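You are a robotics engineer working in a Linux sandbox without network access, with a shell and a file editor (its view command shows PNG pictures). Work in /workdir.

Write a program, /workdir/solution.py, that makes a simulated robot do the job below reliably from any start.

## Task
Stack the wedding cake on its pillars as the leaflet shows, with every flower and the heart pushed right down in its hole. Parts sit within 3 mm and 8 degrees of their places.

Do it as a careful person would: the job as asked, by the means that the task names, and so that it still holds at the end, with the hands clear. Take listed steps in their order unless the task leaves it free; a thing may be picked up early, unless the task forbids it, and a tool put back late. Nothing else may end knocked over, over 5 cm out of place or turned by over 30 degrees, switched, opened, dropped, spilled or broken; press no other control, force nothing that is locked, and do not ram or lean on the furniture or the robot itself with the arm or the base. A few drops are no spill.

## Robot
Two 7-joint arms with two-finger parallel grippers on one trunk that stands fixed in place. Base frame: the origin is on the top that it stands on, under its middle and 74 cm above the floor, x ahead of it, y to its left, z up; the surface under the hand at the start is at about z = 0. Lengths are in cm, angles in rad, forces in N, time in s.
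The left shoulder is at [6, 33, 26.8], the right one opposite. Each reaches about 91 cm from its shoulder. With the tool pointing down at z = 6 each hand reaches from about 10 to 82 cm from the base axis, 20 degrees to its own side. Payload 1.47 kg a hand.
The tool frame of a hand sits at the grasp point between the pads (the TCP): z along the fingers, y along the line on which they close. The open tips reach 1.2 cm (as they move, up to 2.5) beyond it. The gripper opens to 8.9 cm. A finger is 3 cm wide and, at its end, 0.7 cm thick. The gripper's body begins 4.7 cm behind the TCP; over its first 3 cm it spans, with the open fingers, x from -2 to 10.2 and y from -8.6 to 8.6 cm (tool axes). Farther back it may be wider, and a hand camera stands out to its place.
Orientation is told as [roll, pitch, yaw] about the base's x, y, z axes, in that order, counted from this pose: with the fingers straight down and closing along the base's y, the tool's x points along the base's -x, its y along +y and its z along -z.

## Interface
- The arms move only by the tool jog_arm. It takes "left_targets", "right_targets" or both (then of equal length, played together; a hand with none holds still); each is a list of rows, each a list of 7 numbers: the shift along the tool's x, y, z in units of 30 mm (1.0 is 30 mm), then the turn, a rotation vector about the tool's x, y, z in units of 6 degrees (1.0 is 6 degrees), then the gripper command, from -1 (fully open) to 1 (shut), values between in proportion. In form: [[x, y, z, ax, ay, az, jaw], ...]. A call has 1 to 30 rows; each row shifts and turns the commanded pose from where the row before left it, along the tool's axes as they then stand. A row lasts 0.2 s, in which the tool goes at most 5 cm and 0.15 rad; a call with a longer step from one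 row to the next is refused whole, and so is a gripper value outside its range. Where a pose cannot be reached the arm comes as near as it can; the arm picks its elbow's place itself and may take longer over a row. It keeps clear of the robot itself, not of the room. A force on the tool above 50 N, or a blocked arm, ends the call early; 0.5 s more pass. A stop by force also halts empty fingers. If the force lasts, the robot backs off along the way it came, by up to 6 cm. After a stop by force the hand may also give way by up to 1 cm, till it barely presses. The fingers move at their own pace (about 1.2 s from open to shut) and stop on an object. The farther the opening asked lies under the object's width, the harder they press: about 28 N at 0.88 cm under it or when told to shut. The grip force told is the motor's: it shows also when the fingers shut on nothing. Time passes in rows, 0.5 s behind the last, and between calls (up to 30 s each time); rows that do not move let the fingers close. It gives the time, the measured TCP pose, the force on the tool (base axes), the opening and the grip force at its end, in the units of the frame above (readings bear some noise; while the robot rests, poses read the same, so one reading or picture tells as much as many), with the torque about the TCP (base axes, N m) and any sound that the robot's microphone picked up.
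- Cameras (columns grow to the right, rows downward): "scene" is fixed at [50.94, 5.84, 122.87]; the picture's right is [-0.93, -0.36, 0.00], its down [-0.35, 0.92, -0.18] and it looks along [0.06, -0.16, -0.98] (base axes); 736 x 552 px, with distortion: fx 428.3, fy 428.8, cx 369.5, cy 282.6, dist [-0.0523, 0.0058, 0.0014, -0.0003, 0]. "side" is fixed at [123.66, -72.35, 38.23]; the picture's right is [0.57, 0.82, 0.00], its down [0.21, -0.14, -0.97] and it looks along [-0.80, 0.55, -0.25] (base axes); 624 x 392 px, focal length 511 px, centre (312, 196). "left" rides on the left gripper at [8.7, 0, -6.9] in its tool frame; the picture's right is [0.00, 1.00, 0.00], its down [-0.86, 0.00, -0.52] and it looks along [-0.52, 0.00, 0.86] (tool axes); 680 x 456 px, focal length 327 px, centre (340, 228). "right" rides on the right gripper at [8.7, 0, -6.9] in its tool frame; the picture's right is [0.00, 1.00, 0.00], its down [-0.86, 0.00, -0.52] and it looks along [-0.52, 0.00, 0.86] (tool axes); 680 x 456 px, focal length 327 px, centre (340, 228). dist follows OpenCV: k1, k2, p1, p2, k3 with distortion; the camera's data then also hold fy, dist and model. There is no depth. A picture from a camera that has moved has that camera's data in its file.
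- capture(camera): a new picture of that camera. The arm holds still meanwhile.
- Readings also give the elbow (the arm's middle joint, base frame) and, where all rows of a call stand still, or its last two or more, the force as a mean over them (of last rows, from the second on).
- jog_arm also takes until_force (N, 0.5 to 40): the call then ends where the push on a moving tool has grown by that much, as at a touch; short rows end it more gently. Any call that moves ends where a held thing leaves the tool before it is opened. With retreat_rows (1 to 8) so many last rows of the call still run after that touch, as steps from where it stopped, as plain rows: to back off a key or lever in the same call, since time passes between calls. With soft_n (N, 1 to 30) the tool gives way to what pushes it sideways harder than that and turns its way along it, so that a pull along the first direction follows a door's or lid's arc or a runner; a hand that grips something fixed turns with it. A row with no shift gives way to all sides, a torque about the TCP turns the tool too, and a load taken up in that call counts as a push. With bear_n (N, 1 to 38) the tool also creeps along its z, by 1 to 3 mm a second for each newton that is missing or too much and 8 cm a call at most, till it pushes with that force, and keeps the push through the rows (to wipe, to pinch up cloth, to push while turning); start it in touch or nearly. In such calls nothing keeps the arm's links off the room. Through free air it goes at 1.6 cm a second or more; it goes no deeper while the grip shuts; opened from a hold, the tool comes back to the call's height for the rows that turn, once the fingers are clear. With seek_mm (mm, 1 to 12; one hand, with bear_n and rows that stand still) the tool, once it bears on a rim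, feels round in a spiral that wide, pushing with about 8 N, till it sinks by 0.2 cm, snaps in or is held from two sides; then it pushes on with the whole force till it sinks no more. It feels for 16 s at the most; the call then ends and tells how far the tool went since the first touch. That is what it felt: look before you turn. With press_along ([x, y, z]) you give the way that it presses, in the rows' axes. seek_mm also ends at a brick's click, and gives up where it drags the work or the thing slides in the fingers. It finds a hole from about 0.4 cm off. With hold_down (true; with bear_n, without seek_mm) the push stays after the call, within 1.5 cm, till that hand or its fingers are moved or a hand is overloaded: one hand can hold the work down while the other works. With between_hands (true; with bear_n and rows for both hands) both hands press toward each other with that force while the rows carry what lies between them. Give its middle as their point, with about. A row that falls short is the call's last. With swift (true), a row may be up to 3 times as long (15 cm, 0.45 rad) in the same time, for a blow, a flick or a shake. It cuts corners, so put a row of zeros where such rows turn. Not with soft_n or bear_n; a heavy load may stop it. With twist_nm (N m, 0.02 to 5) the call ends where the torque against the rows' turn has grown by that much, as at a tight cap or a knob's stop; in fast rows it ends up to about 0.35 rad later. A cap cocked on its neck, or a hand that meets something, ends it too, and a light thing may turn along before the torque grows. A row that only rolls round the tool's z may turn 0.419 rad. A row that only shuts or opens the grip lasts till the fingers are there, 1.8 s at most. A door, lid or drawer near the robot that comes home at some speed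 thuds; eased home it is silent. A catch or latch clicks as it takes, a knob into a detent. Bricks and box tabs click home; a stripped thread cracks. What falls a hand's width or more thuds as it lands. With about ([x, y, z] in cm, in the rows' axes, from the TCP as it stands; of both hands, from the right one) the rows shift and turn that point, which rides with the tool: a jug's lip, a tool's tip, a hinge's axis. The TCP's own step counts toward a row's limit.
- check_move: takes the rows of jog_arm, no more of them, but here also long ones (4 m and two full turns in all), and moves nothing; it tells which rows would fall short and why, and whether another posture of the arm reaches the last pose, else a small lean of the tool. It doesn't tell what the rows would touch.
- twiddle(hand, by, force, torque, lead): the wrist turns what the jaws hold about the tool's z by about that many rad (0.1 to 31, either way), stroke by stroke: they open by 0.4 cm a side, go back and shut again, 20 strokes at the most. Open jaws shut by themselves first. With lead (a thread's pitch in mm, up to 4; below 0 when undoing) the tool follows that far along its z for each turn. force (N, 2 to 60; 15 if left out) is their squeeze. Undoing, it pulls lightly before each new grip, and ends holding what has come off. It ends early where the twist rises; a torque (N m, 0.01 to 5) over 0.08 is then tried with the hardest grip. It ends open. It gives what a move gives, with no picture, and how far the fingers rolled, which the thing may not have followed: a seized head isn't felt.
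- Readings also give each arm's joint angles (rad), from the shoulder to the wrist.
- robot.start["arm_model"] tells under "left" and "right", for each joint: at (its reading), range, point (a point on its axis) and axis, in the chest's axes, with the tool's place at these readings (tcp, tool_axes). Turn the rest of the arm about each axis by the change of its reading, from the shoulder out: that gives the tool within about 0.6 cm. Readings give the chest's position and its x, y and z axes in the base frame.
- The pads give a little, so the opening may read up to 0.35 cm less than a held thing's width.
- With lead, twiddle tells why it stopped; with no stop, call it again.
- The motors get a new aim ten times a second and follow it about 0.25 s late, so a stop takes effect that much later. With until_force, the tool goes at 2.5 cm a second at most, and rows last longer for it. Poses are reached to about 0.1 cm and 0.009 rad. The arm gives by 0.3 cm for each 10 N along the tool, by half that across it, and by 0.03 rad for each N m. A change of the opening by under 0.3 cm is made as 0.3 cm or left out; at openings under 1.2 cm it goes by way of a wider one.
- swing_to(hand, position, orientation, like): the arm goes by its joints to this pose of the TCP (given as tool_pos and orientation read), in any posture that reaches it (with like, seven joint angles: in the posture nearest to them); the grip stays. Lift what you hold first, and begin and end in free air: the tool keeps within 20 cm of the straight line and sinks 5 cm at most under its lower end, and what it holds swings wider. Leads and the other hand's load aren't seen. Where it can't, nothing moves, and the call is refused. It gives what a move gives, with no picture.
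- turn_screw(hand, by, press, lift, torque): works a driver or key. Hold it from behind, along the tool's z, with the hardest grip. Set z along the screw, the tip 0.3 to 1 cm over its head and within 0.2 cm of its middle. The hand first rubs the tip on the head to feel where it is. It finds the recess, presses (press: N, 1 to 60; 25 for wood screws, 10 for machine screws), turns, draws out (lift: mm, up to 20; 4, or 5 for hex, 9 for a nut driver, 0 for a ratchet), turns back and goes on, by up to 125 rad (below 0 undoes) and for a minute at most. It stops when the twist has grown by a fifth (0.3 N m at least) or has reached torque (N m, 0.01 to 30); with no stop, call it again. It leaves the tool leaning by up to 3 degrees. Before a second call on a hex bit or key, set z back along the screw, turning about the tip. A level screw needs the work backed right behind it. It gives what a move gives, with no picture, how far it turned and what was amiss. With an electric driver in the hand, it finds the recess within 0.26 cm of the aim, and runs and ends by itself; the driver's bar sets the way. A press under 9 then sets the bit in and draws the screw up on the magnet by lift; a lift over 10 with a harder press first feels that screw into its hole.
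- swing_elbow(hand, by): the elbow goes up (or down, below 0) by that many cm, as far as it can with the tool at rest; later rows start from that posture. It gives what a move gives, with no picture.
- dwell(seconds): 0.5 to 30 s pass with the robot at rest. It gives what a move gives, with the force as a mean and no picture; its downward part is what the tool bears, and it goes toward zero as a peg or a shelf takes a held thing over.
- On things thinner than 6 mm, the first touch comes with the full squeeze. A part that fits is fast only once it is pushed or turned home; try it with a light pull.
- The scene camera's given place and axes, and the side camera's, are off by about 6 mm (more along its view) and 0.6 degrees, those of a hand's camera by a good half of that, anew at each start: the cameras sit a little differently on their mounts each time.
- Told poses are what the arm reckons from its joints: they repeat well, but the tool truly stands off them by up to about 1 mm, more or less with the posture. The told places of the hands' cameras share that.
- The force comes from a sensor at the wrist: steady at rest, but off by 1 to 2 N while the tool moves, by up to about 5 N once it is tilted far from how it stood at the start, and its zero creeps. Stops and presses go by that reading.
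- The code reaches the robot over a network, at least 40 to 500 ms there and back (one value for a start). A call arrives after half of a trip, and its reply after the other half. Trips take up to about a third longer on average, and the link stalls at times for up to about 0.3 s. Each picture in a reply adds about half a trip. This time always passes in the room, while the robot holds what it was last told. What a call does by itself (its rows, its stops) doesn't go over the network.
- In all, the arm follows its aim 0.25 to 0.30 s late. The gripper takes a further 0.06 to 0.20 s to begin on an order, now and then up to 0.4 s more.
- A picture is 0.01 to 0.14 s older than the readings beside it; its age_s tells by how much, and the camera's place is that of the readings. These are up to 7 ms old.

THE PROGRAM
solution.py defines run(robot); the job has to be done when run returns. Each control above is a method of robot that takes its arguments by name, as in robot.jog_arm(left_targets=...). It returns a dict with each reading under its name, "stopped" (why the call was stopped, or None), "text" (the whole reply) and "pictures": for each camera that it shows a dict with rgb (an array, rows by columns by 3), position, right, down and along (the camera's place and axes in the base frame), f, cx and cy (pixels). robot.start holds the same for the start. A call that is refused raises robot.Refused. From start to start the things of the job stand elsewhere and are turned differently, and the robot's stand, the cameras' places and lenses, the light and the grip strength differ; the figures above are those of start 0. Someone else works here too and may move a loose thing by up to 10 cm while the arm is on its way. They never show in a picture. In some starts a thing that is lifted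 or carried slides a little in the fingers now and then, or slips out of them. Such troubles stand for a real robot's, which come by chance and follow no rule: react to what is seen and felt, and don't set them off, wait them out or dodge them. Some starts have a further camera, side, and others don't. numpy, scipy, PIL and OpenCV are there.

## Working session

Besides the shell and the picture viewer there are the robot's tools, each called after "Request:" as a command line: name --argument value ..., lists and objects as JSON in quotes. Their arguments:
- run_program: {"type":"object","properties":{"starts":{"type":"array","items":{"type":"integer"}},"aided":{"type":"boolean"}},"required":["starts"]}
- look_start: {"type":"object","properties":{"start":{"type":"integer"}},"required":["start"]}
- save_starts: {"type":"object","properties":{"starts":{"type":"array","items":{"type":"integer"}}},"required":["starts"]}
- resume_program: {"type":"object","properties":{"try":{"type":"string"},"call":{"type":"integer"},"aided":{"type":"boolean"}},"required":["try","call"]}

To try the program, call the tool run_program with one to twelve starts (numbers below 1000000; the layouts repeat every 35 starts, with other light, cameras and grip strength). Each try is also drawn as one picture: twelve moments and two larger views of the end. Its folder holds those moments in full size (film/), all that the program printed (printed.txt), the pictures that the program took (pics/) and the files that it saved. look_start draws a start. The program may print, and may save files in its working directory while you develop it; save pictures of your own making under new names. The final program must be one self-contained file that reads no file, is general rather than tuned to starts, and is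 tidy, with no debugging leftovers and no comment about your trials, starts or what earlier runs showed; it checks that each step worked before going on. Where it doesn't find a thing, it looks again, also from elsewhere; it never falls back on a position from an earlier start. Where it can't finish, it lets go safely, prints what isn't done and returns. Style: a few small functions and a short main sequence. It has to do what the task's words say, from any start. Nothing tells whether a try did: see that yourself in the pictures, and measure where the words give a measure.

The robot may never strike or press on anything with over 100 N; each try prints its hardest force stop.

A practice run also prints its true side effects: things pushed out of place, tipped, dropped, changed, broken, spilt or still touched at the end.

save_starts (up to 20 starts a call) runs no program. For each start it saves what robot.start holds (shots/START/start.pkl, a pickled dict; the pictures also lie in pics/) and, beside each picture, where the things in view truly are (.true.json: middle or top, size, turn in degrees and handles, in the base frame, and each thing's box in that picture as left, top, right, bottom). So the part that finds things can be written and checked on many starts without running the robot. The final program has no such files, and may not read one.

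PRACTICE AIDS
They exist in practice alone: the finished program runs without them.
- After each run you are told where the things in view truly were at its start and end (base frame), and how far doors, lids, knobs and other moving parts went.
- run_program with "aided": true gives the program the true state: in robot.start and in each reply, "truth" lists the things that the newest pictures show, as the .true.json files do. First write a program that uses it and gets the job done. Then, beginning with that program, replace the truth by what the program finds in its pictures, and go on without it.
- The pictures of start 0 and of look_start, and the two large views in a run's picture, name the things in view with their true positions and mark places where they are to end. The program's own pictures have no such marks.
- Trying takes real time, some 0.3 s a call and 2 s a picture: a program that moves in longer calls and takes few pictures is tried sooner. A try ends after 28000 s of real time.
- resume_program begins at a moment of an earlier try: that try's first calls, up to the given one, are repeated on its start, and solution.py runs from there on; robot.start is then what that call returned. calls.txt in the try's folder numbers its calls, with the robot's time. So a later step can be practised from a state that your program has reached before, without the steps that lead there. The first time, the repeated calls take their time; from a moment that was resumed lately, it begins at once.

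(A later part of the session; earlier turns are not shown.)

```bash
cd /workdir && cat src/c_see.py src/d_world.py
```

```text
# ---------------------------------------------------------------- pictures

SOCKET = 0.5    # radius of the socket in a pillar's cap


class View:
    """A picture with its camera; `mount` corrects the camera's told place and axes."""

    def __init__(self, camera, picture, mount):
        self.camera, self.picture, self.mount = camera, picture, mount
        self.focal = np.array([picture["f"], picture.get("fy", picture["f"])])
        self.centre = np.array([picture["cx"], picture["cy"]])
        self.dist = np.zeros(5) if picture.get("dist") is None else np.array(picture["dist"], float)
        self.rgb = cv2.GaussianBlur(np.asarray(picture["rgb"], np.float32), (0, 0), 0.7)
        self.grey = self.rgb.mean(2)
        self.found = {}

    @property
    def frame(self):
        axes = np.array([self.picture[axis] for axis in ("right", "down", "along")]).T
        return self.picture["position"] + axes @ self.mount[:3], axes @ Rotation.from_rotvec(self.mount[3:], degrees=True).as_matrix()

    def pixel(self, points):
        origin, axes = self.frame
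        local = (points - origin) @ axes
        x, y = np.moveaxis(local[..., :2] / local[..., 2:].clip(0.1), -1, 0)
        k1, k2, p1, p2, k3 = self.dist
        r2 = x * x + y * y
        gain = 1 + r2 * (k1 + r2 * (k2 + r2 * k3))
        bent = [x * gain + 2 * p1 * x * y + p2 * (r2 + 2 * x * x), y * gain + p1 * (r2 + 2 * y * y) + 2 * p2 * x * y]
        return np.stack(bent, -1) * self.focal + self.centre

    def rays(self, pixels):
        """Lines of sight, scaled to unit depth."""
        flat = ((pixels - self.centre) / self.focal).reshape(-1, 2)
        if len(flat):
            flat = cv2.undistortPoints(flat[:, None], np.eye(3), self.dist)[:, 0]
        return np.c_[flat, np.ones(len(flat))] @ self.frame[1].T

    def sample(self, image, points, outside=0.0):
        pixels = self.pixel(points)
        return map_coordinates(image, [pixels[..., 1], pixels[..., 0]], order=1, cval=outside)

    def shows(self, points):
        pixels = self.pixel(points)
        return ((pixels > 8) & (pixels < np.array(self.grey.shape[::-1]) - 8)).all(-1)

    @cached_property
    def tints(self):
        """How red and how blue each pixel is against green, without the picture's colour cast."""
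        logs = np.log(self.rgb + 10)
        tints = logs[..., ::2] - logs[..., 1:2]
        plain = (np.abs(tints).max(2) < 0.2) & (self.grey > 60)
        return np.moveaxis(tints - np.median(tints[plain], 0), 2, 0)

    @cached_property
    def greenness(self):
        return (-self.tints.max(0)).clip(0, 0.3)

    def mask(self, colour):
        red, blue = self.tints
        if colour in ("yellow", "gold"):
            return (red > 0.02) & ((red - blue) * np.sqrt(self.grey / 200) > 0.21)
        if colour == "red":
            return (red > 0.33) & (blue > -0.08) & (red > blue)
        return (blue > 0.14) & (red > 0.03) & (red < blue)

    def bloom(self, colour):
        """Petals of this colour, and calyxes and stems."""
        return np.uint8(self.mask(colour) | (self.greenness > 0.1))

    def blobs(self, colour):
        """Patches of a colour: their middles, and their longer and shorter radii, in pixels."""
        if colour not in self.found:
            if colour == "dark":
                masks = [self.grey < 0.72 * cv2.morphologyEx(self.grey, cv2.MORPH_CLOSE, np.ones((size, size))) for size in (11, 25, 57)]
            else:
                masks = [cv2.morphologyEx(np.uint8(self.mask(colour)), cv2.MORPH_CLOSE, np.ones((3, 3)))]
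            found = []
            for outline in (line for mask in masks for line in cv2.findContours(np.uint8(mask), cv2.RETR_LIST, cv2.CHAIN_APPROX_NONE)[0]):
                moments, area = cv2.moments(outline), -cv2.contourArea(outline, True)
                if area > 2:
                    spread = np.linalg.eigvalsh([[moments["mu20"], moments["mu11"]], [moments["mu11"], moments["mu02"]]])
                    radii = 2 * np.sqrt(spread[::-1].clip(0) / area)
                    if area > 0.8 * np.pi * radii.prod():
                        found.append([moments["m10"] / area, moments["m01"] / area, *radii + 0.5])
            self.found[colour] = np.reshape(found, (-1, 4))
        return self.found[colour]

    def spots(self, colour, height, radius):
        """Where round patches of this colour and size lie, if they are at this height."""
        blobs, origin = self.blobs(colour), self.frame[0]
        rays = self.rays(blobs[:, :2])
        depth = (height - origin[2]) / rays[:, 2]
        size = np.sqrt(blobs[:, 2] * blobs[:, 3]) * depth / self.focal[0] / radius
        return (origin + rays * depth[:, None])[(size > 0.6) & (size < 1.5) & (blobs[:, 2] < 2.2 * blobs[:, 3])]

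    def spot_near(self, colour, point, radius, within):
        spots = self.spots(colour, point[2], radius)
        if len(spots) and norm(spots - point).min() < within:
            return spots[norm(spots - point).argmin()]

    def hole_near(self, point, radius, within):
        """The exact middle of a hole, from its rim."""
        middle = self.spot_near("dark", point, radius, within)
        if middle is None:
            return None
        spokes, steps = heading(np.arange(0, 360, 10.0)), np.linspace(0.4, 1.7, 40) * radius
        for _ in range(2):
            profiles = self.sample(self.grey, middle + spokes[:, None] * steps[:, None])
            rim = steps[np.gradient(profiles, axis=1).argmax(1)]
            fit = least_squares(lambda v: spokes[:, :2] @ v[:2] + v[2] - rim, [0, 0, radius], loss="cauchy", f_scale=0.02)
            middle = middle + [*fit.x[:2], 0]
        return middle if np.median(np.abs(fit.fun)) < 0.04 else None

    def darkness(self, point, radius, reach):
        """Shifts in pixels round a point, and for each how much darker a level disc there is than its rim."""
        shifts = np.transpose(grid(*[np.linspace(-reach, reach, 61)] * 2)) * self.focal / norm(point - self.frame[0])
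        spokes = heading(np.arange(0, 360, 20.0))
        inside, outside = (map_coordinates(np.log(self.grey + 10), (self.pixel(point + r * spokes) + shifts[:, None]).T[::-1], order=1, mode="nearest")
                           for r in (0.6 * radius, radius + 0.25))
        return shifts, np.percentile(outside, 25, axis=0) - inside.mean(0)

    def line_up(self, hole, radius):
        """Shifts the picture so that the hole near this point falls on it; tells whether there is one."""
        shifts, contrast = self.darkness(hole, radius, 0.8)
        if contrast.max() < 0.12:
            return False
        self.centre = self.centre + np.average(shifts, 0, (contrast - 0.85 * contrast.max()).clip(0))
        return True

    def has(self, part):
        """Whether the part is seen to be at this pose: a pillar by its socket, others by their colour."""
        if part.kind.colour == "white":
            return self.darkness(part.along(0), SOCKET, 0.4)[1].max() > 0.15
        spokes = turn(unit(part.head - self.frame[0]), np.arange(0, 360, 30.0)) @ self.frame[1][:, 0]
        points = part.head + np.multiply.outer([0.2, 0.45, 0.7], spokes) * part.kind.width / 2
        return self.sample(np.float32(self.bloom(part.kind.colour)), points).mean() > 0.3

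    def patches(self, colour, known):
        """Middles and radii, in pixels, of the heads of a colour, apart from the known round things."""
        _, labels = cv2.connectedComponents(cv2.morphologyEx(self.bloom(colour), cv2.MORPH_CLOSE, np.ones((5, 5))))
        labels *= self.mask(colour)
        hulls = [cv2.moments(cv2.convexHull(cv2.findNonZero(np.uint8(labels == label)))) for label in np.flatnonzero(np.bincount(labels.ravel()) > 12) if label]
        found = np.reshape([[hull["m10"] / hull["m00"], hull["m01"] / hull["m00"], np.sqrt(hull["m00"] / np.pi)] for hull in hulls if hull["m00"]], (-1, 3))
        for point, radius in known:
            found = found[norm(np.cross(unit(self.rays(found[:, :2])), point - self.frame[0])) > radius]
        return found


def crossings(first, second, first_pixels, second_pixels):
    """Where pairs of lines of sight come nearest, and by how much they miss each other."""
    a, b, start, base = unit(first.rays(first_pixels)), unit(second.rays(second_pixels)), first.frame[0], second.frame[0] - first.frame[0]
    normal = np.cross(a, b)
    s, t = ((np.cross(base, ray) * normal).sum(1) / (norm(normal) ** 2).clip(1e-9) for ray in (b, a))
    near, far = start + s[:, None] * a, start + base + t[:, None] * b
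    return (near + far) / 2, np.where((s > 5) & (t > 5) & (norm(normal) > 0.12), norm(near - far), np.inf)


def heads(first, second, kind, known=()):
    """Places where both views show a patch of the colour and size of this kind's head."""
    pairs = np.reshape(list(product(first.patches(kind.colour, known), second.patches(kind.colour, known))), (-1, 2, 3))
    points, miss = crossings(first, second, pairs[:, 0, :2], pairs[:, 1, :2])
    sizes = np.array([pairs[:, k, 2] * ((points - view.frame[0]) @ view.frame[1][:, 2]) / view.focal[0] for k, view in enumerate((first, second))])
    sizes /= 1.8 if kind is HEART else kind.width / 2
    return points[(miss < 0.9) & (sizes.min(0) > 0.4) & (sizes.max(0) < 1.4) & (points[:, 2] > -1)]


def flower_at(head, kind, views):
    """The pose of the flower whose head is about here. One that shows no stem can only be standing on it."""
    rise, stem = np.linspace(-1, 1, 1500), kind.length - kind.head
    axes = heading(137.5 * np.arange(len(rise))) * np.sqrt(1 - rise ** 2)[:, None] + np.outer(rise, UP)
    stems = head + axes[:, None] * np.linspace(kind.head + 0.8, stem, 8)[:, None]
    green = sum(np.sqrt(view.sample(cv2.dilate(view.greenness, np.ones((3, 3))), stems).mean(1)) for view in views) * (stems[:, -1, 2] > -0.5)
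    best = green.argmax()
    log("  stem", kind.name, head.round(2), axes[best].round(2), green[best].round(2))
    if abs(head[2] - stem) < 0.6 and (green[best] < 1 or axes[best, 2] < -0.9):
        return Part(kind, head * [1, 1, 0], -UP, X)
    if green[best] < 0.7:
        return None
    part = refit(Part(kind, stems[best, -1], axes[best], X), views, 0.8)
    if part.axis[2] > 0.97:
        return Part(kind, np.array([*part.along(2.5)[:2], part.tip[2]]), UP, X)
    return part


def textured_points(first, second):
    """Points on printed or patterned things that both views show."""
    (here, looks), (there, others) = (cv2.SIFT_create(contrastThreshold=0.015).detectAndCompute(np.uint8(view.grey), None) for view in (first, second))
    if min(len(here), len(there)) < 2:
        return np.zeros((0, 3))
    pairs = [(*here[best.queryIdx].pt, *there[best.trainIdx].pt) for best, next_best in cv2.BFMatcher().knnMatch(looks, others, 2)
             if best.distance < 0.75 * next_best.distance]
    points, miss = crossings(first, second, *np.split(np.reshape(pairs, (-1, 4)), 2, 1))
    points = points[miss < 0.6]
    return points[cKDTree(points).query_ball_point(points, 5, return_length=True) > 3]


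def marks(holder):
    """What may be seen of each slot: its hole, or the top of its part. Yields slot, colour, point, radius."""
    for slot, (kind, _, _) in enumerate(holder.slots):
        yield slot, "dark", holder.hole(slot), kind.hole
        if kind in FLOWERS:
            yield slot, kind.colour, holder.part(slot).head, kind.width / 2
        elif kind is not HEART:
            yield slot, "dark", holder.part(slot).along(0), SOCKET


def locate(holder, views, level, near=None):
    """Finds the pattern of a holder whose underside is at `level`; tells whether it did."""
    model = Holder(holder.name, holder.slots, holder.height, holder.radius, holder.plate, level * UP)
    pairs = [(slot, *point[:2], *spot[:2]) for view in views for slot, colour, point, radius in marks(model)
             for spot in view.spots(colour, point[2], radius) if spot[2] < view.frame[0][2] and norm(spot) < 110]
    if not pairs:
        return False
    slots, own, seen = np.split(np.array(pairs), [1, 3], 1)
    votes = []
    for yaw in range(0, 120 if holder.plate else 360, 2):
        centres = seen - own @ turn(UP, yaw)[:2, :2].T
        counts = cKDTree(centres).query_ball_point(centres, 0.7, return_length=True)
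        if near is not None:
            counts *= norm(centres - near[:2]) < 13
        agree = norm(centres - centres[counts.argmax()]) < 0.7
        votes.append((counts.max() and len(set(slots[agree, 0])), counts.max() - centres[agree].std(0).sum(), yaw, agree))
    found, _, yaw, agree = max(votes, key=lambda vote: vote[:2])
    if found < (7 if not holder.plate else 4 if near is None else 3):
        return False
    fit = least_squares(lambda v: (own[agree] @ turn(UP, v[2])[:2, :2].T + v[:2] - seen[agree]).ravel(), [*seen[agree].mean(0), yaw])
    holder.base = np.array([*fit.x[:2], level])
    holder.yaw += wrap(fit.x[2] - holder.yaw, 120 if holder.plate else 360)
    return True


def refine(holders, views, mounts=()):
    """Fits the holders' poses, and the mounts given, to the marks in the views."""
    sightings = []
    for view, holder in product(views, holders):
        for index, (_, colour, point, radius) in enumerate(marks(holder)):
            distance = norm(point - view.frame[0])
            spot = view.hole_near(point, radius, 0.8) if colour == "dark" else view.spot_near(colour, point, radius, 0.8)
            if spot is not None and distance < 60:
                blur = 0.3 if point[2] == holder.hole(0)[2] else 0.3 + 30 / distance
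                sightings.append((view, holder, index, view.pixel(spot), blur))

    def misses(values):
        for holder, (x, y, yaw) in zip(holders, values[:3 * len(holders)].reshape(-1, 3)):
            holder.base, holder.yaw = np.array([x, y, holder.base[2]]), yaw
        for mount, value in zip(mounts, values[3 * len(holders):].reshape(-1, 6)):
            mount[:] = value
        points = {holder: [mark[2] for mark in marks(holder)] for holder in holders}
        seen = [(view.pixel(points[holder][index]) - pixel) / blur for view, holder, index, pixel, blur in sightings]
        return np.concatenate(seen + [mount / 0.35 for mount in mounts] + [(values - first) / 20])

    first = np.concatenate([[*holder.base[:2], holder.yaw] for holder in holders] + list(mounts))
    misses(least_squares(misses, first, loss="soft_l1", max_nfev=25).x)


def occupancy(holder, views):
    """The slots whose part is seen, and the others whose hole is seen."""
    slots = range(len(holder.slots))
    taken = {slot for view, slot in product(views, slots) if view.has(holder.part(slot))}
    holes = {slot for view, slot in product(views, slots) if view.spot_near("dark", holder.hole(slot), holder.slots[slot][0].hole, 0.5) is not None}
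    return taken, holes - taken


def outline_score(view, kind, tips, axes):
    """How well the outline of the stem or shaft fits the picture, for each of many poses."""
    taper = 2.2 * kind.shank
    bare = kind.sink - 0.5 if kind in FLOWERS else kind.length - 4
    up = np.r_[np.linspace(0.25, 1, 4) * taper, np.linspace(taper, bare, 9)[1:]]
    radii = np.interp(up, [0, taper], [kind.tip, kind.shank])
    sight = unit(tips - view.frame[0])
    side = unit(np.cross(axes, sight))
    forward = np.cross(sight, side)
    middles = tips[:, None] - up[:, None] * axes[:, None]
    blur = 1.3 * norm(tips[0] - view.frame[0]) / view.focal[0]
    end = tips + kind.tip * np.abs((sight * axes).sum(1))[:, None] * forward
    edges = [(middles + sign * radii[:, None] * side[:, None], sign * side[:, None]) for sign in (-1, 1)] + [(end[:, None], forward[:, None])]
    scores = []
    for points, outward in edges:
        if kind in FLOWERS:
            step = view.sample(view.greenness, points - blur * outward) - view.sample(view.greenness, points + blur * outward)
        else:
            step = norm(np.stack([view.sample(image, points - blur * outward) - view.sample(image, points + blur * outward)
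                                  for image in (np.log(view.grey + 10), *view.tints)], -1))
        scores.append(np.sqrt(step.clip(0, 0.5) + 0.01).mean(1))
    return np.sqrt(scores[0] * scores[1]) + 0.25 * scores[2]


def refit(part, views, reach):
    """The pose near this one whose outline fits the views best; `reach` is how far it may be off."""
    kind, head, tip = part.kind, part.head, part.tip
    offsets = np.linspace(-1, 1, 25)
    at_head, at_tip = np.array(grid(offsets, offsets))[..., None]
    for scale in (reach, reach / 2, 0.2, 0.1):
        for view in views + [None] * (kind in FLOWERS):
            axis = unit(tip - head)
            if view:
                side = unit(np.cross(axis, tip - view.frame[0]))
                heads, tips = head + at_head * scale * side / 2, tip + at_tip * scale * side
            else:
                heads, tips = [end + np.outer(offsets * min(scale, 1), axis) for end in (head, tip)]
            score = sum(outline_score(one, kind, tips, unit(tips - heads)) for one in ([view] if view else views))
            score -= (0.1 if kind in FLOWERS else 0.6) * norm(heads - part.head) + 0.02 * norm(tips - part.tip)
            head, tip = heads[score.argmax()], tips[score.argmax()]
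    return Part(kind, tip, unit(tip - head), part.face)


# ---------------------------------------------------------------- the table and what stands on it

TABLE = solid((0, 0), -9, -1, 200)
BACK_PANEL = solid((-36, -36), 0, 70, 0, (6.5, 90), 45)
POLE = [solid((0, 0), 0, 7.5, 5.2), solid((-3, 0), 7, 10, 0, (10, 2.8))] + [solid((1.5 - z / 4, 0), z - 5, z + 5, 3) for z in range(15, 70, 10)]
LOOKOUTS = {"right": [(56, -20), (48, -5), (62, -34), (36, -18)], "left": [(29, 14), (42, 2), (26, 28), (22, 4)]}


class World:
    """The robot, and what is known of the things before it."""

    def __init__(self, robot):
        self.robot, self.state = robot, dict(robot.start)
        self.left, self.right = Arm(self, "left"), Arm(self, "right")
        self.mounts = {camera: np.zeros(6) for camera in ("left", "right", "scene")}
        self.rack, self.tiers = new_kit()
        self.fixed = [TABLE, BACK_PANEL, *POLE] + [solid(arm.shoulder, 0, arm.shoulder[2] + 5, 5.5) for arm in (self.left, self.right)]
        self.loose = []

    def call(self, control, **arguments):
        reply = getattr(self.robot, control)(**arguments)
        self.state.update(reply)
        return reply

    def capture(self, camera):
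        return View(camera, self.call("capture", camera=camera)["pictures"][camera], self.mounts[camera])

    def other(self, arm):
        return self.left if arm is self.right else self.right

    @property
    def holders(self):
        return [holder for holder in (self.rack, *self.tiers) if holder.base is not None]

    def missing(self, kind):
        """How many parts of a kind are in no hole."""
        placed = sum(holder.slots[slot][0] is kind for holder in self.holders for slot in holder.filled)
        return len(self.rack.slots_for(kind)) - placed

    def known(self):
        """The heads and the holes that may be taken for a loose part: middles and radii."""
        return [(holder.part(slot).head, 2.3 if kind is HEART else 1.0) if slot in holder.filled else (holder.hole(slot), kind.hole)
                for holder in self.holders for slot, (kind, _, _) in enumerate(holder.slots)]

    def solids(self, without=None):
        return self.fixed + [piece for thing in self.holders + self.loose if thing is not without for piece in thing.solids()]


def look_down(arm, x, y, height=52):
    return arm.look(np.array([x, y, 0.0]), height, pitch=90)


def locate_holders(world):
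    """Finds the rack and the tiers from high up; gives the views."""
    bottom, middle, top = world.tiers
    views, levels = [], {world.rack: 0, bottom: 0, middle: STAND_TOP, top: STAND_TOP}
    for right, left in zip(LOOKOUTS["right"], LOOKOUTS["left"]):
        views += [look_down(world.right, *right), look_down(world.left, *left)]
        missing = [holder for holder in levels if not locate(holder, views, levels[holder])]
        if not missing:
            return views
    raise Trouble(f"the {missing[0].name} is not in sight")


def map_leaflet(world):
    """Finds the slanted leaflet by its print, and notes it as something to keep clear of."""
    views, points = [], np.zeros((0, 3))
    for count, (ahead, aside) in enumerate(((48, -12), (41, -4), (33, 3), (50, 0), (42, -18), (30, -8))):
        views.append(look_down(world.right, *world.right.shoulder[:2] + (ahead, aside), 58))
        points = np.concatenate([points] + [textured_points(view, views[-1]) for view in views[:-1]])
        points = points[(points[:, 2] > 5) & (clearance(points[:, None], 3, world.solids()) > 0)]
        if count >= 2 and len(points) >= 40:
            break
    if len(points) < 10:
        raise Trouble("the leaflet is not in sight")
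    flat = np.c_[points[:, :2], np.ones(len(points))]
    fit = least_squares(lambda plane: flat @ plane - points[:, 2], np.linalg.lstsq(flat, points[:, 2])[0], loss="cauchy")
    points, slope, back = points[np.abs(fit.fun) < 2.5], norm(fit.x[:2]), unit(np.array([*fit.x[:2], 0]))
    along = np.cross(UP, back)
    ends, top = np.array([(points @ along).min(), (points @ along).max()]), points[:, 2].max() + 2.5
    for height in np.arange(0, top, 3):
        middle = ends.mean() * along + ((height - fit.x[2]) / slope + 5) * back
        world.fixed.append(solid(middle, 0, min(height + 3, top), 1, (4.5, np.ptp(ends) / 2 + 2.5), bearing(back)))
    log("leaflet", len(views), len(points), "slope", slope.round(2), "width", np.ptp(ends).round(1), "top", top.round(1), bearing(back).round(), record=dict(points=points))


def survey(world):
    """Finds the things of the job, and from close views of them how the hand cameras sit."""
    rack, (bottom, middle, top) = world.rack, world.tiers
    views = locate_holders(world)
    rack.filled = set(range(len(RACK_SLOTS)))
    map_leaflet(world)
    for arm, sights in ((world.left, ((bottom, 0), (middle, 60), (middle, -60), (top, 0))), (world.right, ((bottom, -70), (bottom, 70), (rack, 0)))):
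        views += [arm.look(holder.base + holder.height * UP, 30 if holder is rack else 23, twist) for holder, twist in sights]
    for _ in range(2):
        refine([rack, *world.tiers], views, [world.mounts["left"], world.mounts["right"]])
    rack.filled -= occupancy(rack, views[-1:])[1]
    top.front = 60 * round((rack.yaw - top.yaw) / 60)
    log("survey", [(*h.base[:2].round(2), round(h.yaw, 1)) for h in world.holders], set(range(16)) - rack.filled, record=dump(world))


def remeasure(world, holder, arm):
    """Looks at a holder from above, and from elsewhere if need be; takes its pose anew and gives its occupancy."""
    for distance, twist in ((24, 0), (36, 50), (46, -50)):
        view = arm.look(holder.base + holder.height * UP, distance + 6 * (holder is world.rack), twist)
        if locate(holder, [view], holder.base[2], holder.base):
            refine([holder], [view])
            return occupancy(holder, [view])
    raise Trouble(f"the {holder.name} is not in sight")
```

```bash
cd /workdir && cat src/e_parts.py
```

```text
# ---------------------------------------------------------------- flowers, pillars and the heart

SEARCH = [(66, -12), (66, -32), (52, -22), (36, -16), (46, 10), (60, -48), (26, 6)]
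ENTRY = 4.5     # how far above a part the hand starts down
MISHAPS = 4     # how many are borne for each kind of part


def spot_loose(world, views):
    """Notes roughly where flowers lie about, on the table or on top of something."""
    supports = [TABLE] + [piece for holder in world.holders for piece in holder.body()]
    for kind, earlier in product(filter(world.missing, FLOWERS), views[:-1]):
        for head in heads(earlier, views[-1], kind, world.known()):
            resting = 0.6 < clearance(head[None] + 0.8 * UP, 0, supports) < 6.5
            if resting and clearance(head[None], 0, world.fixed[1:]) > 0 and all(norm(head - part.head) > 1.8 for part in world.loose):
                world.loose.append(Part(kind, head - (kind.length - kind.head) * UP, -UP, X))


def examine(world, arm, rough):
    """Looks closely at a loose part; gives its pose, or None if it is not there."""
    views = [arm.look(rough.head, 21, twist, pitch) for twist, pitch in ((-110, 50), (0, 88), (110, 50))]
    near = [head for pair in combinations(views, 2) for head in heads(*pair, rough.kind, world.known()) if norm(head - rough.head) < 2.2]
    part = flower_at(np.median(near, 0), rough.kind, views) if near else None
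    log("examine", rough.kind.name, np.round(near, 1).tolist(), part and (part.head.round(2), part.axis.round(2)), record=dict(rough=rough, part=part))
    return part


def find(world, arm, kind):
    """Finds a part that is not in the rack."""
    views = []
    for lookout in (None, *SEARCH):
        if lookout:
            arm.fingers(FULL_GAP)
            views.append(look_down(arm, *lookout, 46))
            spot_loose(world, views)
            log("spotted", *[(part.kind.colour, *part.head.round()) for part in world.loose])
        for rough in sorted((part for part in world.loose if part.kind is kind), key=lambda part: part.head[2]):
            part = examine(world, arm, rough)
            world.loose.remove(rough)
            if part:
                world.loose.append(part)
                return part
    raise Trouble(f"a {kind.name} is nowhere to be seen")


def grip_place(part):
    """Where to take a part as it stands or lies: distance from its top, width, and the fingers' reach past it."""
    kind, rise = part.kind, part.axis[2]
    if rise > 0.5:
        return kind.length - 3.6 * kind.shank, 2 * kind.shank, 0.7
    if rise < -0.8 or kind in FLOWERS:
        return kind.head, kind.width, kind.bite
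    return 4.9 if kind is HEART else 2.2, 2 * kind.shank, 0.85


def grasps(part):
    """Tool positions, rotations and costs for taking a part. The slant is the angle from the fingers to its tip."""
    kind, (at, width, bite) = part.kind, grip_place(part)
    standing, inverted = part.axis[2] < -0.8, part.axis[2] > 0.5
    if standing:
        roll, slant, offset, share = grid((0, 180) if kind is HEART else range(0, 360, 15), (0, -12, 12, -24), (0, -0.8, 0.8), [1])
    elif inverted:
        roll, slant, offset, share = grid(range(0, 360, 15), np.r_[108:181:8, -108:-180:-8], (-0.8, 0.8), [1])
    else:
        roll, slant, offset, share = grid(np.r_[-24:25:6, 156:205:6], range(-112, 113, 8), (0, -0.8, 0.8), (1, 0.75, 0.5, 0.35))
    across = unit(part.face - part.axis * (part.face @ part.axis) if standing else np.cross(part.axis, UP + 0.02 * X))
    rotations = turn(part.axis, roll) @ np.transpose([np.cross(across, part.axis), across, part.axis]) @ turn(Y, -slant)
    positions = part.along(at) - np.einsum("nij,nj->ni", rotations, np.c_[offset, 0 * offset, tip_reach(width) - share * bite])
    sine, cosine = np.sin(np.radians(slant)), np.cos(np.radians(slant))
    if inverted:
        costs = np.abs(np.abs(slant) - 116) / 20 + np.where(offset * sine < 0, 0, np.inf)
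    else:
        overhang = share * bite * cosine + 1.5 * np.abs(sine) - offset * sine
        unseen, useless = (slant < -18) & (slant > -68), (slant < -98) | (slant > 34)
        costs = np.abs(slant) / (10 if standing else 80) + 2 * unseen + 3.5 * useless + (at + overhang + kind.sink - kind.length).clip(0)
    costs += np.abs(offset) * (2.5 if standing else 0.5) + 3 * (1 - share) + 3 * np.abs(rotations[:, 2, 1]) + np.abs(wrap(bearing(rotations[:, :, 1]) - 270)) / 360
    usable = (positions[:, 2] > lowest(rotations, hand_balls(width + SLACK)) + 0.2) & (rotations[:, 2, 2] < -0.2)
    return positions[usable], rotations[usable], costs[usable]


def pick(world, arm, part, solids):
    """Takes a part and lifts it clear, unless it is no longer there."""
    kind, (at, width, _) = part.kind, grip_place(part)
    positions, rotations, costs = grasps(part)
    best, q = arm.choose(positions, rotations, costs, ENTRY, width + SLACK, solids)
    arm.fingers(width + SLACK)
    arm.travel(positions[best] + ENTRY * UP, rotations[best], q)
    view = world.capture(arm.name)
    log("before pick", kind.name, "seen", view.has(part), "cost", costs[best].round(2), "axis", (part.axis @ rotations[best]).round(2),
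        "z", rotations[best][:, 2].round(2), record=dict(part=part, pose=arm.pose))
    if not view.has(part):
        raise Trouble(f"a {kind.name} is not where it was")
    if arm.jog(positions[best], rotations[best], until_force=5) and arm.pose[0][2] > positions[best][2] + 0.3:
        arm.rise(ENTRY)
        raise Trouble(f"the hand met something above a {kind.name}")
    arm.fingers(width - (0.7 if kind in FLOWERS else 1.2))
    log("  gripped", arm.gap, arm.read("finger_force"), arm.read("contact_force"))
    if not max(arm.asked, 0) + 0.25 < arm.gap < width + 0.6:
        arm.let_go(ENTRY)
        raise Trouble(f"the fingers did not get hold of a {kind.name}")
    position, rotation = arm.pose
    arm.load = part.moved(-rotation.T @ position, rotation.T)
    arm.load.tip[1] -= arm.load.along(at)[1]


def take(world, arm, kind):
    """Gets a part of this kind into the hand: one that lies about, or else one from the rack."""
    rack = world.rack
    if world.missing(kind):
        part = find(world, arm, kind)
        pick(world, arm, part, arm.obstacles(part))
        world.loose.remove(part)
    else:
        slot = min(rack.filled.intersection(rack.slots_for(kind)))
        part = rack.part(slot)
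        pick(world, arm, part, [piece for piece in arm.obstacles() if piece not in part.solids()])
        rack.filled.remove(slot)
    arm.rise(5.3)


def free_places(world, arm):
    """Handy places with room around them, between things that are known to stand on the table."""
    known = [holder.hole(slot)[:2] for holder in (world.rack, *world.tiers) for slot in range(len(holder.slots))] + [arm.shoulder[:2]]
    places = np.transpose(grid(range(10, 80, 3), world.tiers[0].base[1] - np.arange(6, 50, 3), [0]))
    places = places[Delaunay(known).find_simplex(places[:, :2]) >= 0]
    room = clearance(places[:, None] + 2 * UP, 0, world.solids()[1:])
    return places[np.argsort(np.abs(norm(places - arm.shoulder) - 55) / 4 - room.clip(None, 7.5))[:5]]


def lay_down(world, arm):
    """Puts the held part on its side at a free place; if the grip does not allow that, on its head."""
    load, places = arm.load, free_places(world, arm)
    place, yaw, tilt = grid(range(len(places)), range(0, 360, 30), range(-72, 29, 4))
    rotations = tool(yaw, tilt)
    axes, rest = rotations @ load.axis, lowest(rotations, load.balls())
    height = np.maximum(rest, lowest(rotations, hand_balls(arm.gap))) + 0.15
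    positions = places[place.astype(int)] - (rotations @ load.head) * [1, 1, 0] + np.outer(height, UP)
    inward = np.abs(wrap(bearing(axes) - arm.facing(positions)))
    costs = np.select([(axes[:, 2] < 0.26) & (axes[:, 2] > -0.5), axes[:, 2] > 0.998], [6 * np.abs(axes[:, 2] + 0.1) + (inward / 90) ** 2, 8], np.inf)
    best, q = arm.choose(positions, rotations, costs + height - rest + place / 4, ENTRY, arm.gap + SLACK, arm.obstacles(), wanted=2)
    arm.travel(positions[best] + ENTRY * UP, rotations[best], q)
    arm.jog(positions[best] - 0.6 * (axes[best, 2] > 0.9) * UP, rotations[best], 0.5, until_force=3)
    world.loose.append(load.moved(*arm.pose))
    log("laid down", world.loose[-1].head.round(1), world.loose[-1].axis.round(2), "tilt", tilt[best], "drop", (height - rest)[best].round(2))
    arm.let_go(ENTRY + 1)


def upright(load, yaws):
    """Tool rotations that point the load straight down."""
    return turn(UP, yaws) @ Rotation.align_vectors([-UP], [TOOL_DOWN @ load.axis])[0].as_matrix() @ TOOL_DOWN


def free_length(arm):
    """How deep the held part can go into a tier before the fingers come down on it."""
    fingers, rotation = hand_balls(arm.gap), upright(arm.load, 0)
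    return min(arm.load.kind.sink, -(rotation @ arm.load.tip)[2] - lowest(rotation, fingers[fingers[:, 2] > -3]) - 0.2)


def hover_over(world, arm, seat):
    """Brings the held part upright over its hole; gives the tool's yaw."""
    load, kind, depth = arm.load, seat.kind, free_length(arm)
    yaws, costs = np.arange(0, 360, 15.0), 0
    if kind is HEART:
        yaws = bearing(seat.face) - bearing(upright(load, 0) @ load.face) + np.arange(0, 360, 60.0)
        costs = np.tile([0, 2, 2], 2)
    rotations = upright(load, yaws)
    positions = seat.tip + (kind.sink - depth) * UP - rotations @ load.tip
    back = depth + (1.6 if kind.shank < 0.5 else 3.8)
    costs = costs + np.abs(wrap(yaws - 180)) / 180 + (wrap(yaws, 180) / 50) ** 2
    best, q = arm.choose(positions, rotations, costs, back, arm.gap + SLACK, arm.obstacles())
    arm.travel(positions[best] + back * UP, rotations[best], q)
    return yaws[best]


def watch(world, point, twist=0):
    """Sets the left camera to see a point from the side."""
    world.left.aim_camera(point + 2 * UP, 27, twist - 90, 22)


def sight_load(world, arm, hole):
    """The pose of the held part in the hand, from two pictures that are each lined up on the hole below it."""
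    position, rotation = arm.pose
    part, views = arm.load.moved(position, rotation), []
    for camera, twist in ((arm.name, None), ("left", None), ("left", 55), ("left", -55), ("left", 0)):
        if twist is not None:
            with suppress(Trouble):
                watch(world, hole, twist)
        view = world.capture(camera)
        aside = np.cross(part.axis, unit(part.tip - view.frame[0]))
        if norm(aside) > 0.3 and view.shows(np.array([hole, part.tip])).all() and view.line_up(hole, part.kind.hole):
            for other, other_aside in views:
                if norm(np.cross(unit(aside), unit(other_aside))) > 0.55:
                    fit = refit(part, [other, view], 1.5)
                    log("sight", part.kind.name, "tip", ((fit.tip - part.tip) @ rotation).round(2), "head", ((fit.head - part.head) @ rotation).round(2),
                        [((v.centre - [340, 228]) / 327 * norm(hole - v.frame[0])).round(2) for v in (other, view)], "gap", arm.gap,
                        record=dict(load=arm.load, pose=arm.pose, hole=hole, fit=fit))
                    return fit.moved(-rotation.T @ position, rotation.T)
            views.append((view, aside))
        else:
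            log("  view unusable", camera, twist, norm(aside).round(2))
    raise Trouble(f"the hole for a {part.kind.name} is not in sight")


def push_in(arm, hole, yaw):
    """Feeds the held part into its hole, and draws it out again if it sticks; gives how deep it is in."""
    kind, rotation, free, above = arm.load.kind, upright(arm.load, yaw), free_length(arm), arm.pose[0][2]
    at_mouth = hole - rotation @ arm.load.tip
    arm.jog(at_mouth + (0.5 if kind in FLOWERS else 1.0) * UP, rotation)
    for force in (3, 6, 10):
        met = arm.jog(at_mouth - (free + 0.5 * (free == kind.sink)) * UP, rotation, step=0.45, until_force=force)
        depth = at_mouth[2] - arm.pose[0][2]
        log("  push", force, "depth", round(depth, 2), "of", round(free, 2), met, arm.read("contact_force"), arm.gap)
        if depth > free - 0.15 or depth < 0.2 or (force > 3 and depth < 1):
            break
    if depth < 0.5 * kind.sink:
        arm.rise(above - arm.pose[0][2])
    return depth


def press(world, arm, seat, above):
    """Pushes a part right down with the shut fingers; tells whether it is felt to be there."""
    top = seat.along(0) + tip_reach(0.3) * UP
    yaws = np.arange(0, 360, 30.0)
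    rotations, solids = tool(yaws), [piece for piece in arm.obstacles() if piece not in seat.solids()]
    best, q = arm.choose(np.tile(top, (len(yaws), 1)), rotations, np.abs(wrap(yaws - bearing(arm.pose[1][:, 1]) + 90)) / 90, above, 0.3, solids)
    arm.fingers(0.3)
    arm.travel(top + above * UP, rotations[best], q)
    for force in (4, 10):
        arm.jog(top - 0.6 * UP, rotations[best], step=0.4, until_force=force)
        proud = arm.pose[0][2] - top[2]
        log("  press", force, "proud", round(proud, 2))
        if proud < 0.15:
            break
    arm.rise(above - proud)
    return abs(proud) < 0.3


def insert(world, arm, tier, slot):
    """Puts the held part into its hole, right down."""
    seat, hole = tier.part(slot), tier.hole(slot)
    for _ in range(5):
        yaw = hover_over(world, arm, seat)
        expected, arm.load = arm.load, sight_load(world, arm, hole)
        if norm(arm.load.tip - expected.tip) < 0.6 and (depth := push_in(arm, hole, yaw)) >= 0.5 * seat.kind.sink:
            break
    else:
        raise Trouble(f"a {seat.kind.name} does not go into its hole")
    arm.let_go(ENTRY)
    tier.filled.add(slot)
    seen = world.capture(arm.name).has(seat)
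    log("  after", seen)
    if not (seen and abs(depth - seat.kind.sink) < 0.18 or press(world, arm, seat, max(seat.kind.sink - depth, 0) + 2)):
        tier.filled.remove(slot)
        raise Trouble(f"a {seat.kind.name} is not right down in its hole")


def well_held(arm):
    """Whether the part can be put in as it is held: the hand not below it, its tip free and in the camera's view."""
    load = arm.load
    return load.axis[2] > -0.17 and load.axis[0] < 0.57 and free_length(arm) > 0.55 * load.kind.sink


def take_stock(world, arm, tier, kind):
    """After a mishap, sees anew where the rack and the tier stand and what is in their holes."""
    if arm.load and arm.load.axis[2] < 0.9:
        lay_down(world, arm)
    taken, empty = remeasure(world, world.rack, arm)
    world.rack.filled = (world.rack.filled | taken) - empty
    _, empty = remeasure(world, tier, arm)
    tier.filled -= empty
    for slot in set(tier.slots_for(kind)) - tier.filled - empty:
        if not arm.load and world.missing(kind) and press(world, arm, tier.part(slot), kind.sink + 1):
            tier.filled.add(slot)
    log("stock", sorted(world.rack.filled), sorted(tier.filled), world.rack.base[:2].round(1), tier.base[:2].round(1))


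def fill(world, tier, kind):
    """Sets all parts of a kind into a tier, beginning farthest from the watching left hand."""
    arm, mishaps, unsure = world.right, 0, False
    for _ in range(30):
        slots = sorted(set(tier.slots_for(kind)) - tier.filled, key=lambda slot: tier.hole(slot)[1])
        if not slots:
            return
        try:
            if unsure:
                take_stock(world, arm, tier, kind)
            elif not arm.load:
                take(world, arm, kind)
            elif well_held(arm):
                insert(world, arm, tier, slots[0])
            else:
                lay_down(world, arm)
            unsure = False
        except Trouble as trouble:
            log("RETRY", repr(trouble), say=True, record=dump(world))
            mishaps, unsure = mishaps + 1, True
            if mishaps > MISHAPS:
                raise
    raise Trouble(f"a {kind.name} cannot be taken so that it goes in")


def decorate(world, tier):
    """Sets in a tier's flowers, then its pillars or the heart, and sees from above that none is missing."""
    for _ in range(3):
        watch(world, tier.base + tier.height * UP)
        for kind in dict.fromkeys(kind for kind, _, _ in tier.slots):
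            fill(world, tier, kind)
        taken, empty = remeasure(world, tier, world.right)
        log("checked", tier.name, sorted(taken), sorted(empty), tier.base.round(2), round(tier.yaw, 1))
        if not empty:
            return
        tier.filled -= empty
    raise Trouble(f"the parts do not stay in the {tier.name}")
```

```bash
cd /workdir && cat src/f_tiers.py src/g_run.py src/z_dev.py; cat dev/brief.py dev/offline.py
```

```text
# ---------------------------------------------------------------- tiers

CRADLE_GAP = 5.0
SQUEEZE = -0.3      # how far outside the plate's rim the fingers are aimed while they carry it


def cradle(plate, tilt, lean):
    """A hand at the +x side of a plate, its slanted fingers under the rim: pose from the plate's middle."""
    rotation = turn(X, lean) @ tool(180 * (tilt > 0), tilt)
    edges = np.array([[-1.55 * np.sign(tilt), side * CRADLE_GAP / 2, tip_reach(CRADLE_GAP) - 1.7] for side in (-1, 1)]) @ rotation.T
    edges += np.outer((edges[:, 2].mean() - edges[:, 2]) / rotation[2, 2], rotation[:, 2])
    chord = edges[1] - edges[0]
    outward = unit(np.cross(chord, UP)) * np.sign(chord[1])
    square = turn(UP, -bearing(outward))
    return square @ (outward * np.sqrt(plate ** 2 - chord @ chord / 4) - edges.mean(0)), square @ rotation


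def carry_path(start, goal, spin):
    """Middles and turns of a tier on its way up, across and down."""
    high = max(start[2], goal[2]) + 2.5
    corners = np.array([[*start, 0], [*start[:2], high, 0], [*goal[:2], high, spin], [*goal, spin]])
    return np.concatenate([np.linspace(a, b, count, endpoint=False) for a, b, count in zip(corners, corners[1:], (5, 12, 1))] + [corners[3:]])


def holds(world, arm, tier, path):
    """For each side of the tier that this hand can carry it by: cost, pose from its middle, entry posture."""
    shapes = list(product((-14, -20, -28, 16, 25), (-24, -12, 0, 12, 24)))
    sides = np.arange(-10, 135, 5.0) + 180 * (arm is world.right)
    local = [cradle(tier.plate, *shape) for shape in shapes]
    offsets = np.concatenate([turn(UP, sides) @ position for position, _ in local])
    rotations = np.concatenate([turn(UP, sides) @ rotation for _, rotation in local])
    costs = np.repeat([abs(lean) / 40 + abs(abs(tilt) - 22) / 30 for tilt, lean in shapes], len(sides))
    sides, solids = np.tile(sides, len(shapes)), world.solids(without=tier)
    room = np.min([hand_room(path[k, :3] + (offsets + out * heading(sides)) @ turn(UP, path[k, 3]).T, turn(UP, path[k, 3]) @ rotations, CRADLE_GAP, solids)
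                   for k, out in ((0, 0), (0, 0.8), (1, 0), (-1, 0), (-1, 1.2))], 0)
    keep = np.flatnonzero(room > 0.2)
    if not len(keep):
        return []
    q, awkward = arm.chain.postures(path[0, :3] + offsets[keep], rotations[keep], arm.side)
    entry, able = arm.chain.inverse(path[0, :3] + offsets[keep] + 10 * UP, rotations[keep], q, 10)
    for *middle, spin in path[1:]:
        before = q
        q, reached = arm.chain.inverse(middle + offsets[keep] @ turn(UP, spin).T, turn(UP, spin) @ rotations[keep], q, 5)
        able &= reached & (np.abs(q - before).max(1) < 0.7)
    total = costs[keep] + 1.5 * (2 - room[keep]).clip(0) + awkward / 2
    return [(total[i], sides[k], offsets[k], rotations[k], entry[i]) for i, k in enumerate(keep) if able[i] and np.isfinite(total[i])]


def plan_carry(world, tier, goal, yaw):
    """The path for a tier, and the two hands' holds that lie about opposite each other."""
    plans = []
    least = wrap(yaw - tier.yaw, 120)
    for spin in (least, least - 120 * np.sign(least)):
        path = carry_path(tier.base, goal, spin)
        left, right = (holds(world, arm, tier, path) for arm in (world.left, world.right))
        plans += [(a[0] + b[0] + abs(b[1] - a[1] - 180) / 10 + abs(spin) / 60, path, {world.left: a[1:], world.right: b[1:]})
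                  for a, b in product(left, right) if abs(b[1] - a[1] - 180) <= 15]
    if not plans:
        raise Trouble(f"there is no way to hold the {tier.name}")
    return min(plans, key=lambda plan: plan[0])[1:]


class Cradle:
    """Both hands, moved as one about the middle of a tier."""

    def __init__(self, world, grips):
        self.world, self.grips = world, grips
        self.aims = {arm: arm.pose for arm in grips}

    def move(self, stations, out, step=1.5, **guard):
        """Goes through stations (x, y, z, turn), the fingers `out` from the rim; tells whether it was stopped."""
        rows = {arm: [] for arm in self.grips}
        for *middle, spin in stations:
            goals = {arm: (middle + turn(UP, spin) @ (offset + out * heading(side)), turn(UP, spin) @ rotation)
                     for arm, (side, offset, rotation, _) in self.grips.items()}
            count = max(len(rows_between(self.aims[arm], goals[arm], arm.jaw, step)) for arm in rows)
            for arm in rows:
                rows[arm] += rows_between(self.aims[arm], goals[arm], arm.jaw, step, count)
            self.aims = goals
        for first in range(0, len(rows[self.world.left]), 30):
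            if self.world.call("jog_arm", **{f"{arm.name}_targets": rows[arm][first:first + 30] for arm in rows}, **guard)["stopped"]:
                self.aims = {arm: arm.pose for arm in rows}
                return True
        return False

    def weight(self):
        self.world.call("dwell", seconds=0.5)
        log("  forces", [arm.read("contact_force") for arm in self.grips])
        return -sum(arm.read("contact_force")[2] for arm in self.grips)

    def release(self, station):
        self.move([station - [0, 0, 0.2, 0]], SQUEEZE, 0.3)
        self.move([station - [0, 0, 0.2, 0]], 1.2, 0.3)
        self.move([station + [0, 0, 10, 0]], 2.0)


def reach_for(world, tier, below):
    """Brings both hands over the rim of a tier; gives its path and the hands."""
    goal = np.array([*below.base[:2], below.part(len(below.slots) - 1).along(0)[2]])
    path, grips = plan_carry(world, tier, goal, below.yaw)
    log("carry", tier.name, tier.base.round(2), "spin", path[-1, 3].round(), [side for side, _, rotation, q in grips.values()])
    for arm, (side, offset, rotation, q) in grips.items():
        arm.fingers(CRADLE_GAP)
        arm.travel(tier.base + offset + 0.8 * heading(side) + 10 * UP, rotation, q)
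    return path, Cradle(world, grips)


def find_pegs(hands, station, weight):
    """Lowers the tier, feeling round until the pegs under its plate sink into the pillars; gives that station."""
    for offset in [np.zeros(3), *0.4 * heading(np.arange(0, 360, 60.0))]:
        there = station + [*offset, 0]
        hands.move([there + [0, 0, 1.3, 0]], SQUEEZE, 0.5)
        free = hands.weight()
        hands.move([there + [0, 0, 0.5, 0]], SQUEEZE, 0.3)
        if hands.weight() > free - 0.6 * weight:
            return there
        log("PEGS missed", offset, say=True)
        hands.move([there + [0, 0, 1.3, 0]], SQUEEZE, 0.5)


def carry(hands, path):
    """Takes a tier to its place, or else leaves it on its stand; tells whether it is in place."""
    if hands.move(path[:1], 0.8, until_force=5):
        hands.move([path[0] + [0, 0, 10, 0]], 0.8)
        return False
    empty = hands.weight()
    hands.move(path[:1], SQUEEZE, 0.3)
    hands.move([path[0] + [0, 0, 1.5, 0]], SQUEEZE, 0.4)
    weight = hands.weight() - empty
    log("  weight", round(weight, 1))
    if weight > 0.7:
        hands.move(path[1:-1], SQUEEZE)
        if (station := find_pegs(hands, path[-1], weight)) is not None:
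            hands.release(station)
            return True
        hands.move(path[-2:0:-1], SQUEEZE)
    hands.release(path[0])
    return False


def stack(world, tier, below):
    """Moves a tier from its stand onto the pillars of the one below, and sees that it sits there."""
    for _ in range(4):
        path, hands = reach_for(world, tier, below)
        still_there = len(occupancy(tier, [world.capture(arm.name) for arm in hands.grips])[1]) >= 3
        placed = still_there and carry(hands, path)
        if placed:
            world.fixed.append(solid(tier.base, 0, STAND_TOP, 0.8 * tier.radius))
            tier.base, tier.yaw = path[-1, :3], tier.yaw + path[-1, 3]
        world.right.park()
        remeasure(world, tier, world.left)
        log("  placed", still_there, placed, (tier.base - path[-1, :3]).round(2), round(wrap(tier.yaw - below.yaw, 120), 1), say=not placed)
        if placed:
            if norm(tier.base - path[-1, :3]) > 0.5 or abs(wrap(tier.yaw - below.yaw, 120)) > 6:
                raise Trouble(f"the {tier.name} sits askew on its pillars")
            return
        remeasure(world, below, world.right)
    raise Trouble(f"the {tier.name} cannot be set on its pillars")


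# ---------------------------------------------------------------- the job

def report(world, trouble):
    print(f"Stopped: {trouble}.")
    for tier in world.tiers:
        lacking = [kind.name for slot, (kind, _, _) in enumerate(tier.slots) if slot not in tier.filled]
        if tier is not world.tiers[0] and (tier.base is None or tier.base[2] <= STAND_TOP):
            print(f"Not done: the {tier.name} is not on its pillars.")
        if lacking:
            print(f"Not done: the {tier.name} lacks {', '.join(lacking)}.")


def clear_hands(world):
    with suppress(Trouble):
        if world.right.load:
            lay_down(world, world.right)
    for arm in (world.right, world.left):
        with suppress(Trouble):
            arm.park()


def run(robot):
    world = World(robot)
    bottom, middle, top = world.tiers
    try:
        survey(world)
        decorate(world, bottom)
        stack(world, middle, bottom)
        decorate(world, middle)
        stack(world, top, middle)
        decorate(world, top)
    except Trouble as trouble:
        log("TROUBLE", str(trouble), record=dump(world))
        report(world, trouble)
    clear_hands(world)
    log("end", say=True, record=dump(world))

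import pickle as _pickle
import time as _time
_LOG = {"calls": 0, "t": 0, "records": [], "shots": 0, "began": _time.time(), "truth": None}
np.set_printoptions(suppress=True, legacy="1.25")
_plain_call = World.call


def _counted(self, control, **arguments):
    try:
        reply = _plain_call(self, control, **arguments)
    except self.robot.Refused as error:
        log("REFUSED", control, str(error)[:150], np.round(arguments.get("position", 0), 1), np.round(arguments.get("like", 0), 2))
        raise
    if _LOG["t"] > 1000:
        raise TimeoutError("practice limit")
    _LOG["calls"] += 1
    _LOG["shots"] += control == "capture"
    _LOG["t"] = reply.get("t") or _LOG["t"]
    if control == "capture" and reply.get("truth") is not None:
        _LOG["records"].append((_LOG["shots"], ("truth",), reply["truth"]))
    if reply.get("stopped") and "changed by as much as was asked" not in reply["stopped"]:
        log("STOPPED", control, reply["stopped"][:200], "gap", reply.get("right_finger_gap"), "load", bool(self.right.load))
    if reply.get("sound"):
        log("SOUND", reply["sound"], say=True)
    return reply


World.call = _counted


def dump(world):
    return dict(state={k: v for k, v in world.state.items() if k != "pictures"}, holders=[(h.base, h.yaw, h.front, set(h.filled)) for h in (world.rack, *world.tiers)],
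                fixed=list(world.fixed), mounts=world.mounts, asked=(world.left.asked, world.right.asked), load=world.right.load, loose=list(world.loose))


def _plain(v):
    return dict(vars(v), kind=v.kind.name) if isinstance(v, Part) else [_plain(x) for x in v] if isinstance(v, list) else v


def log(*words, record=None, say=False):
    stamp = f"[{_LOG['calls']}|p{_LOG['shots']}|{_LOG['t']:.0f}s|{(_time.time() - _LOG['began']) / 60:.0f}m]"
    with open("log.txt", "a") as file:
        print(stamp, *words, file=file)
    if say:
        print(stamp, *words)
    if record is not None:
        _LOG["records"].append((_LOG["shots"], tuple(map(str, words[:2])), {k: _plain(v) for k, v in record.items()}))
        _pickle.dump(_LOG["records"], open("records.pkl", "wb"))


_job = run


def run(robot):
    import traceback
    try:
        _job(robot)
    except Exception:
        log("CRASH", traceback.format_exc()[-1200:])
        print("CRASH", traceback.format_exc()[-120:])
#!/usr/bin/env python3
# brief.py RUNPREFIX : the notable lines of each log
import sys,glob,re
for d in sorted(glob.glob(f'/workdir/runs/{sys.argv[1]}*')):
    print('==',d.split('/')[-1]);last=None
    for l in open(d+'/log.txt'):
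        l=re.sub(r'array\(|np\.float64\(','',l.rstrip());l=re.sub(r'\s+',' ',l);l=re.sub(r'\|\d+m\]',']',l)
        body=l.split('] ',1)[-1]
        if 'before pick' in l and 'seen True' in l and re.search(r'axis \[-?0\. -?0\. 1\. ?\]|axis \[ ?-?0\. -?0\. 1\. ?\]',l): continue
        if body.startswith(('gripped','stem','after True','carry','weight')): continue
        m=re.match(r'push 3 depth ([\d.]+) of ([\d.]+) True',body)
        if m and abs(float(m[1])-float(m[2]))<.15: continue
        m=re.match(r'sight .* tip \[(.*?)\] head \[(.*?)\]',body)
        if m:
            if max(abs(float(x)) for x in (m[1]+' '+m[2]).split())<.35: continue
            l=l.split('] [[')[0]
        if body.startswith('examine'): l=re.sub(r'\[\[.*\]\] ','',l)
        if body==last: continue
        last=body;print(l[:int(sys.argv[2]) if len(sys.argv)>2 else 150])
import sys,time;sys.path.insert(0,'/workdir')
exec(open('/workdir/solution.py').read())
import geo,glob,os,pickle
def V(f,mount=None):
    return View(f.split('_')[-1][:-4],geo.loadpic(f),np.zeros(6) if mount is None else mount)
sys.path.insert(0,'/workdir/dev')
from show import pics
from montage import montage
def recs(run): return pickle.load(open(f'/workdir/runs/{run}'+'/records.pkl','rb'))
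@cache
def mounts(run): return next(r[2]['mounts'] for r in recs(run) if isinstance(r[2],dict) and 'mounts' in r[2])
def PV(run,n):
    f=pics(run)[n-1];v=V(f);v.mount=mounts(run)[v.camera];return v
KINDS={k.name:k for k in (RED,PURPLE,DAISY,HEART,LONG,SHORT)}
def mkpart(d): return Part(KINDS[d['kind']],d['tip'],d['axis'],d['face'])
def draw(v,parts,half=60,k=3,at=None):
    c=v.pixel(parts[0].tip*.7+.3*parts[0].head if at is None else at);M=np.array([[k,0,k*(half-c[0])],[0,k,k*(half-c[1])]])
    im=cv2.warpAffine(np.ascontiguousarray(v.picture['rgb'][...,::-1]),M,(2*half*k,2*half*k),flags=cv2.INTER_CUBIC)
    for p,col in zip(parts,((0,0,255),(255,128,0),(0,255,255))):
        K=p.kind;side=unit(np.cross(p.axis,p.tip-v.frame[0]))
        for s in(-1,1):
            up=np.r_[0,np.linspace(2.2*K.shank,K.length-K.head,10)];r=np.r_[K.tip,[K.shank]*9,K.width/2]
            for u in v.pixel(p.tip-up[:,None]*p.axis+s*r[:,None]*side): cv2.circle(im,tuple(np.round(M@[*u,1]).astype(int)),1,col,-1)
    return im
def hovers(run,kinds=None,half=None,k=None):
    ims=[];lab=[]
    for n,w,r in recs(run):
        if w[0]!='hover' or (kinds and w[1] not in kinds): continue
        views=[PV(run,n-1),PV(run,n)];P,R=r['pose'];p=mkpart(r['load']).moved(P,R);t=time.time();f=refit(p,views,1.0)
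        print(run,n,w[1],((f.tip-p.tip)@R).round(2),((f.head-p.head)@R).round(2),[outline_score(v,p.kind,f.tip[None],f.axis[None])[0].round(2) for v in views],round(time.time()-t,2))
        for v in views: ims.append(draw(v,[f,p],*((half,k) if half else (45,3) if p.kind.shank<.5 else (68,2))));lab.append(f'{run} p{n}')
    return ims,lab
```

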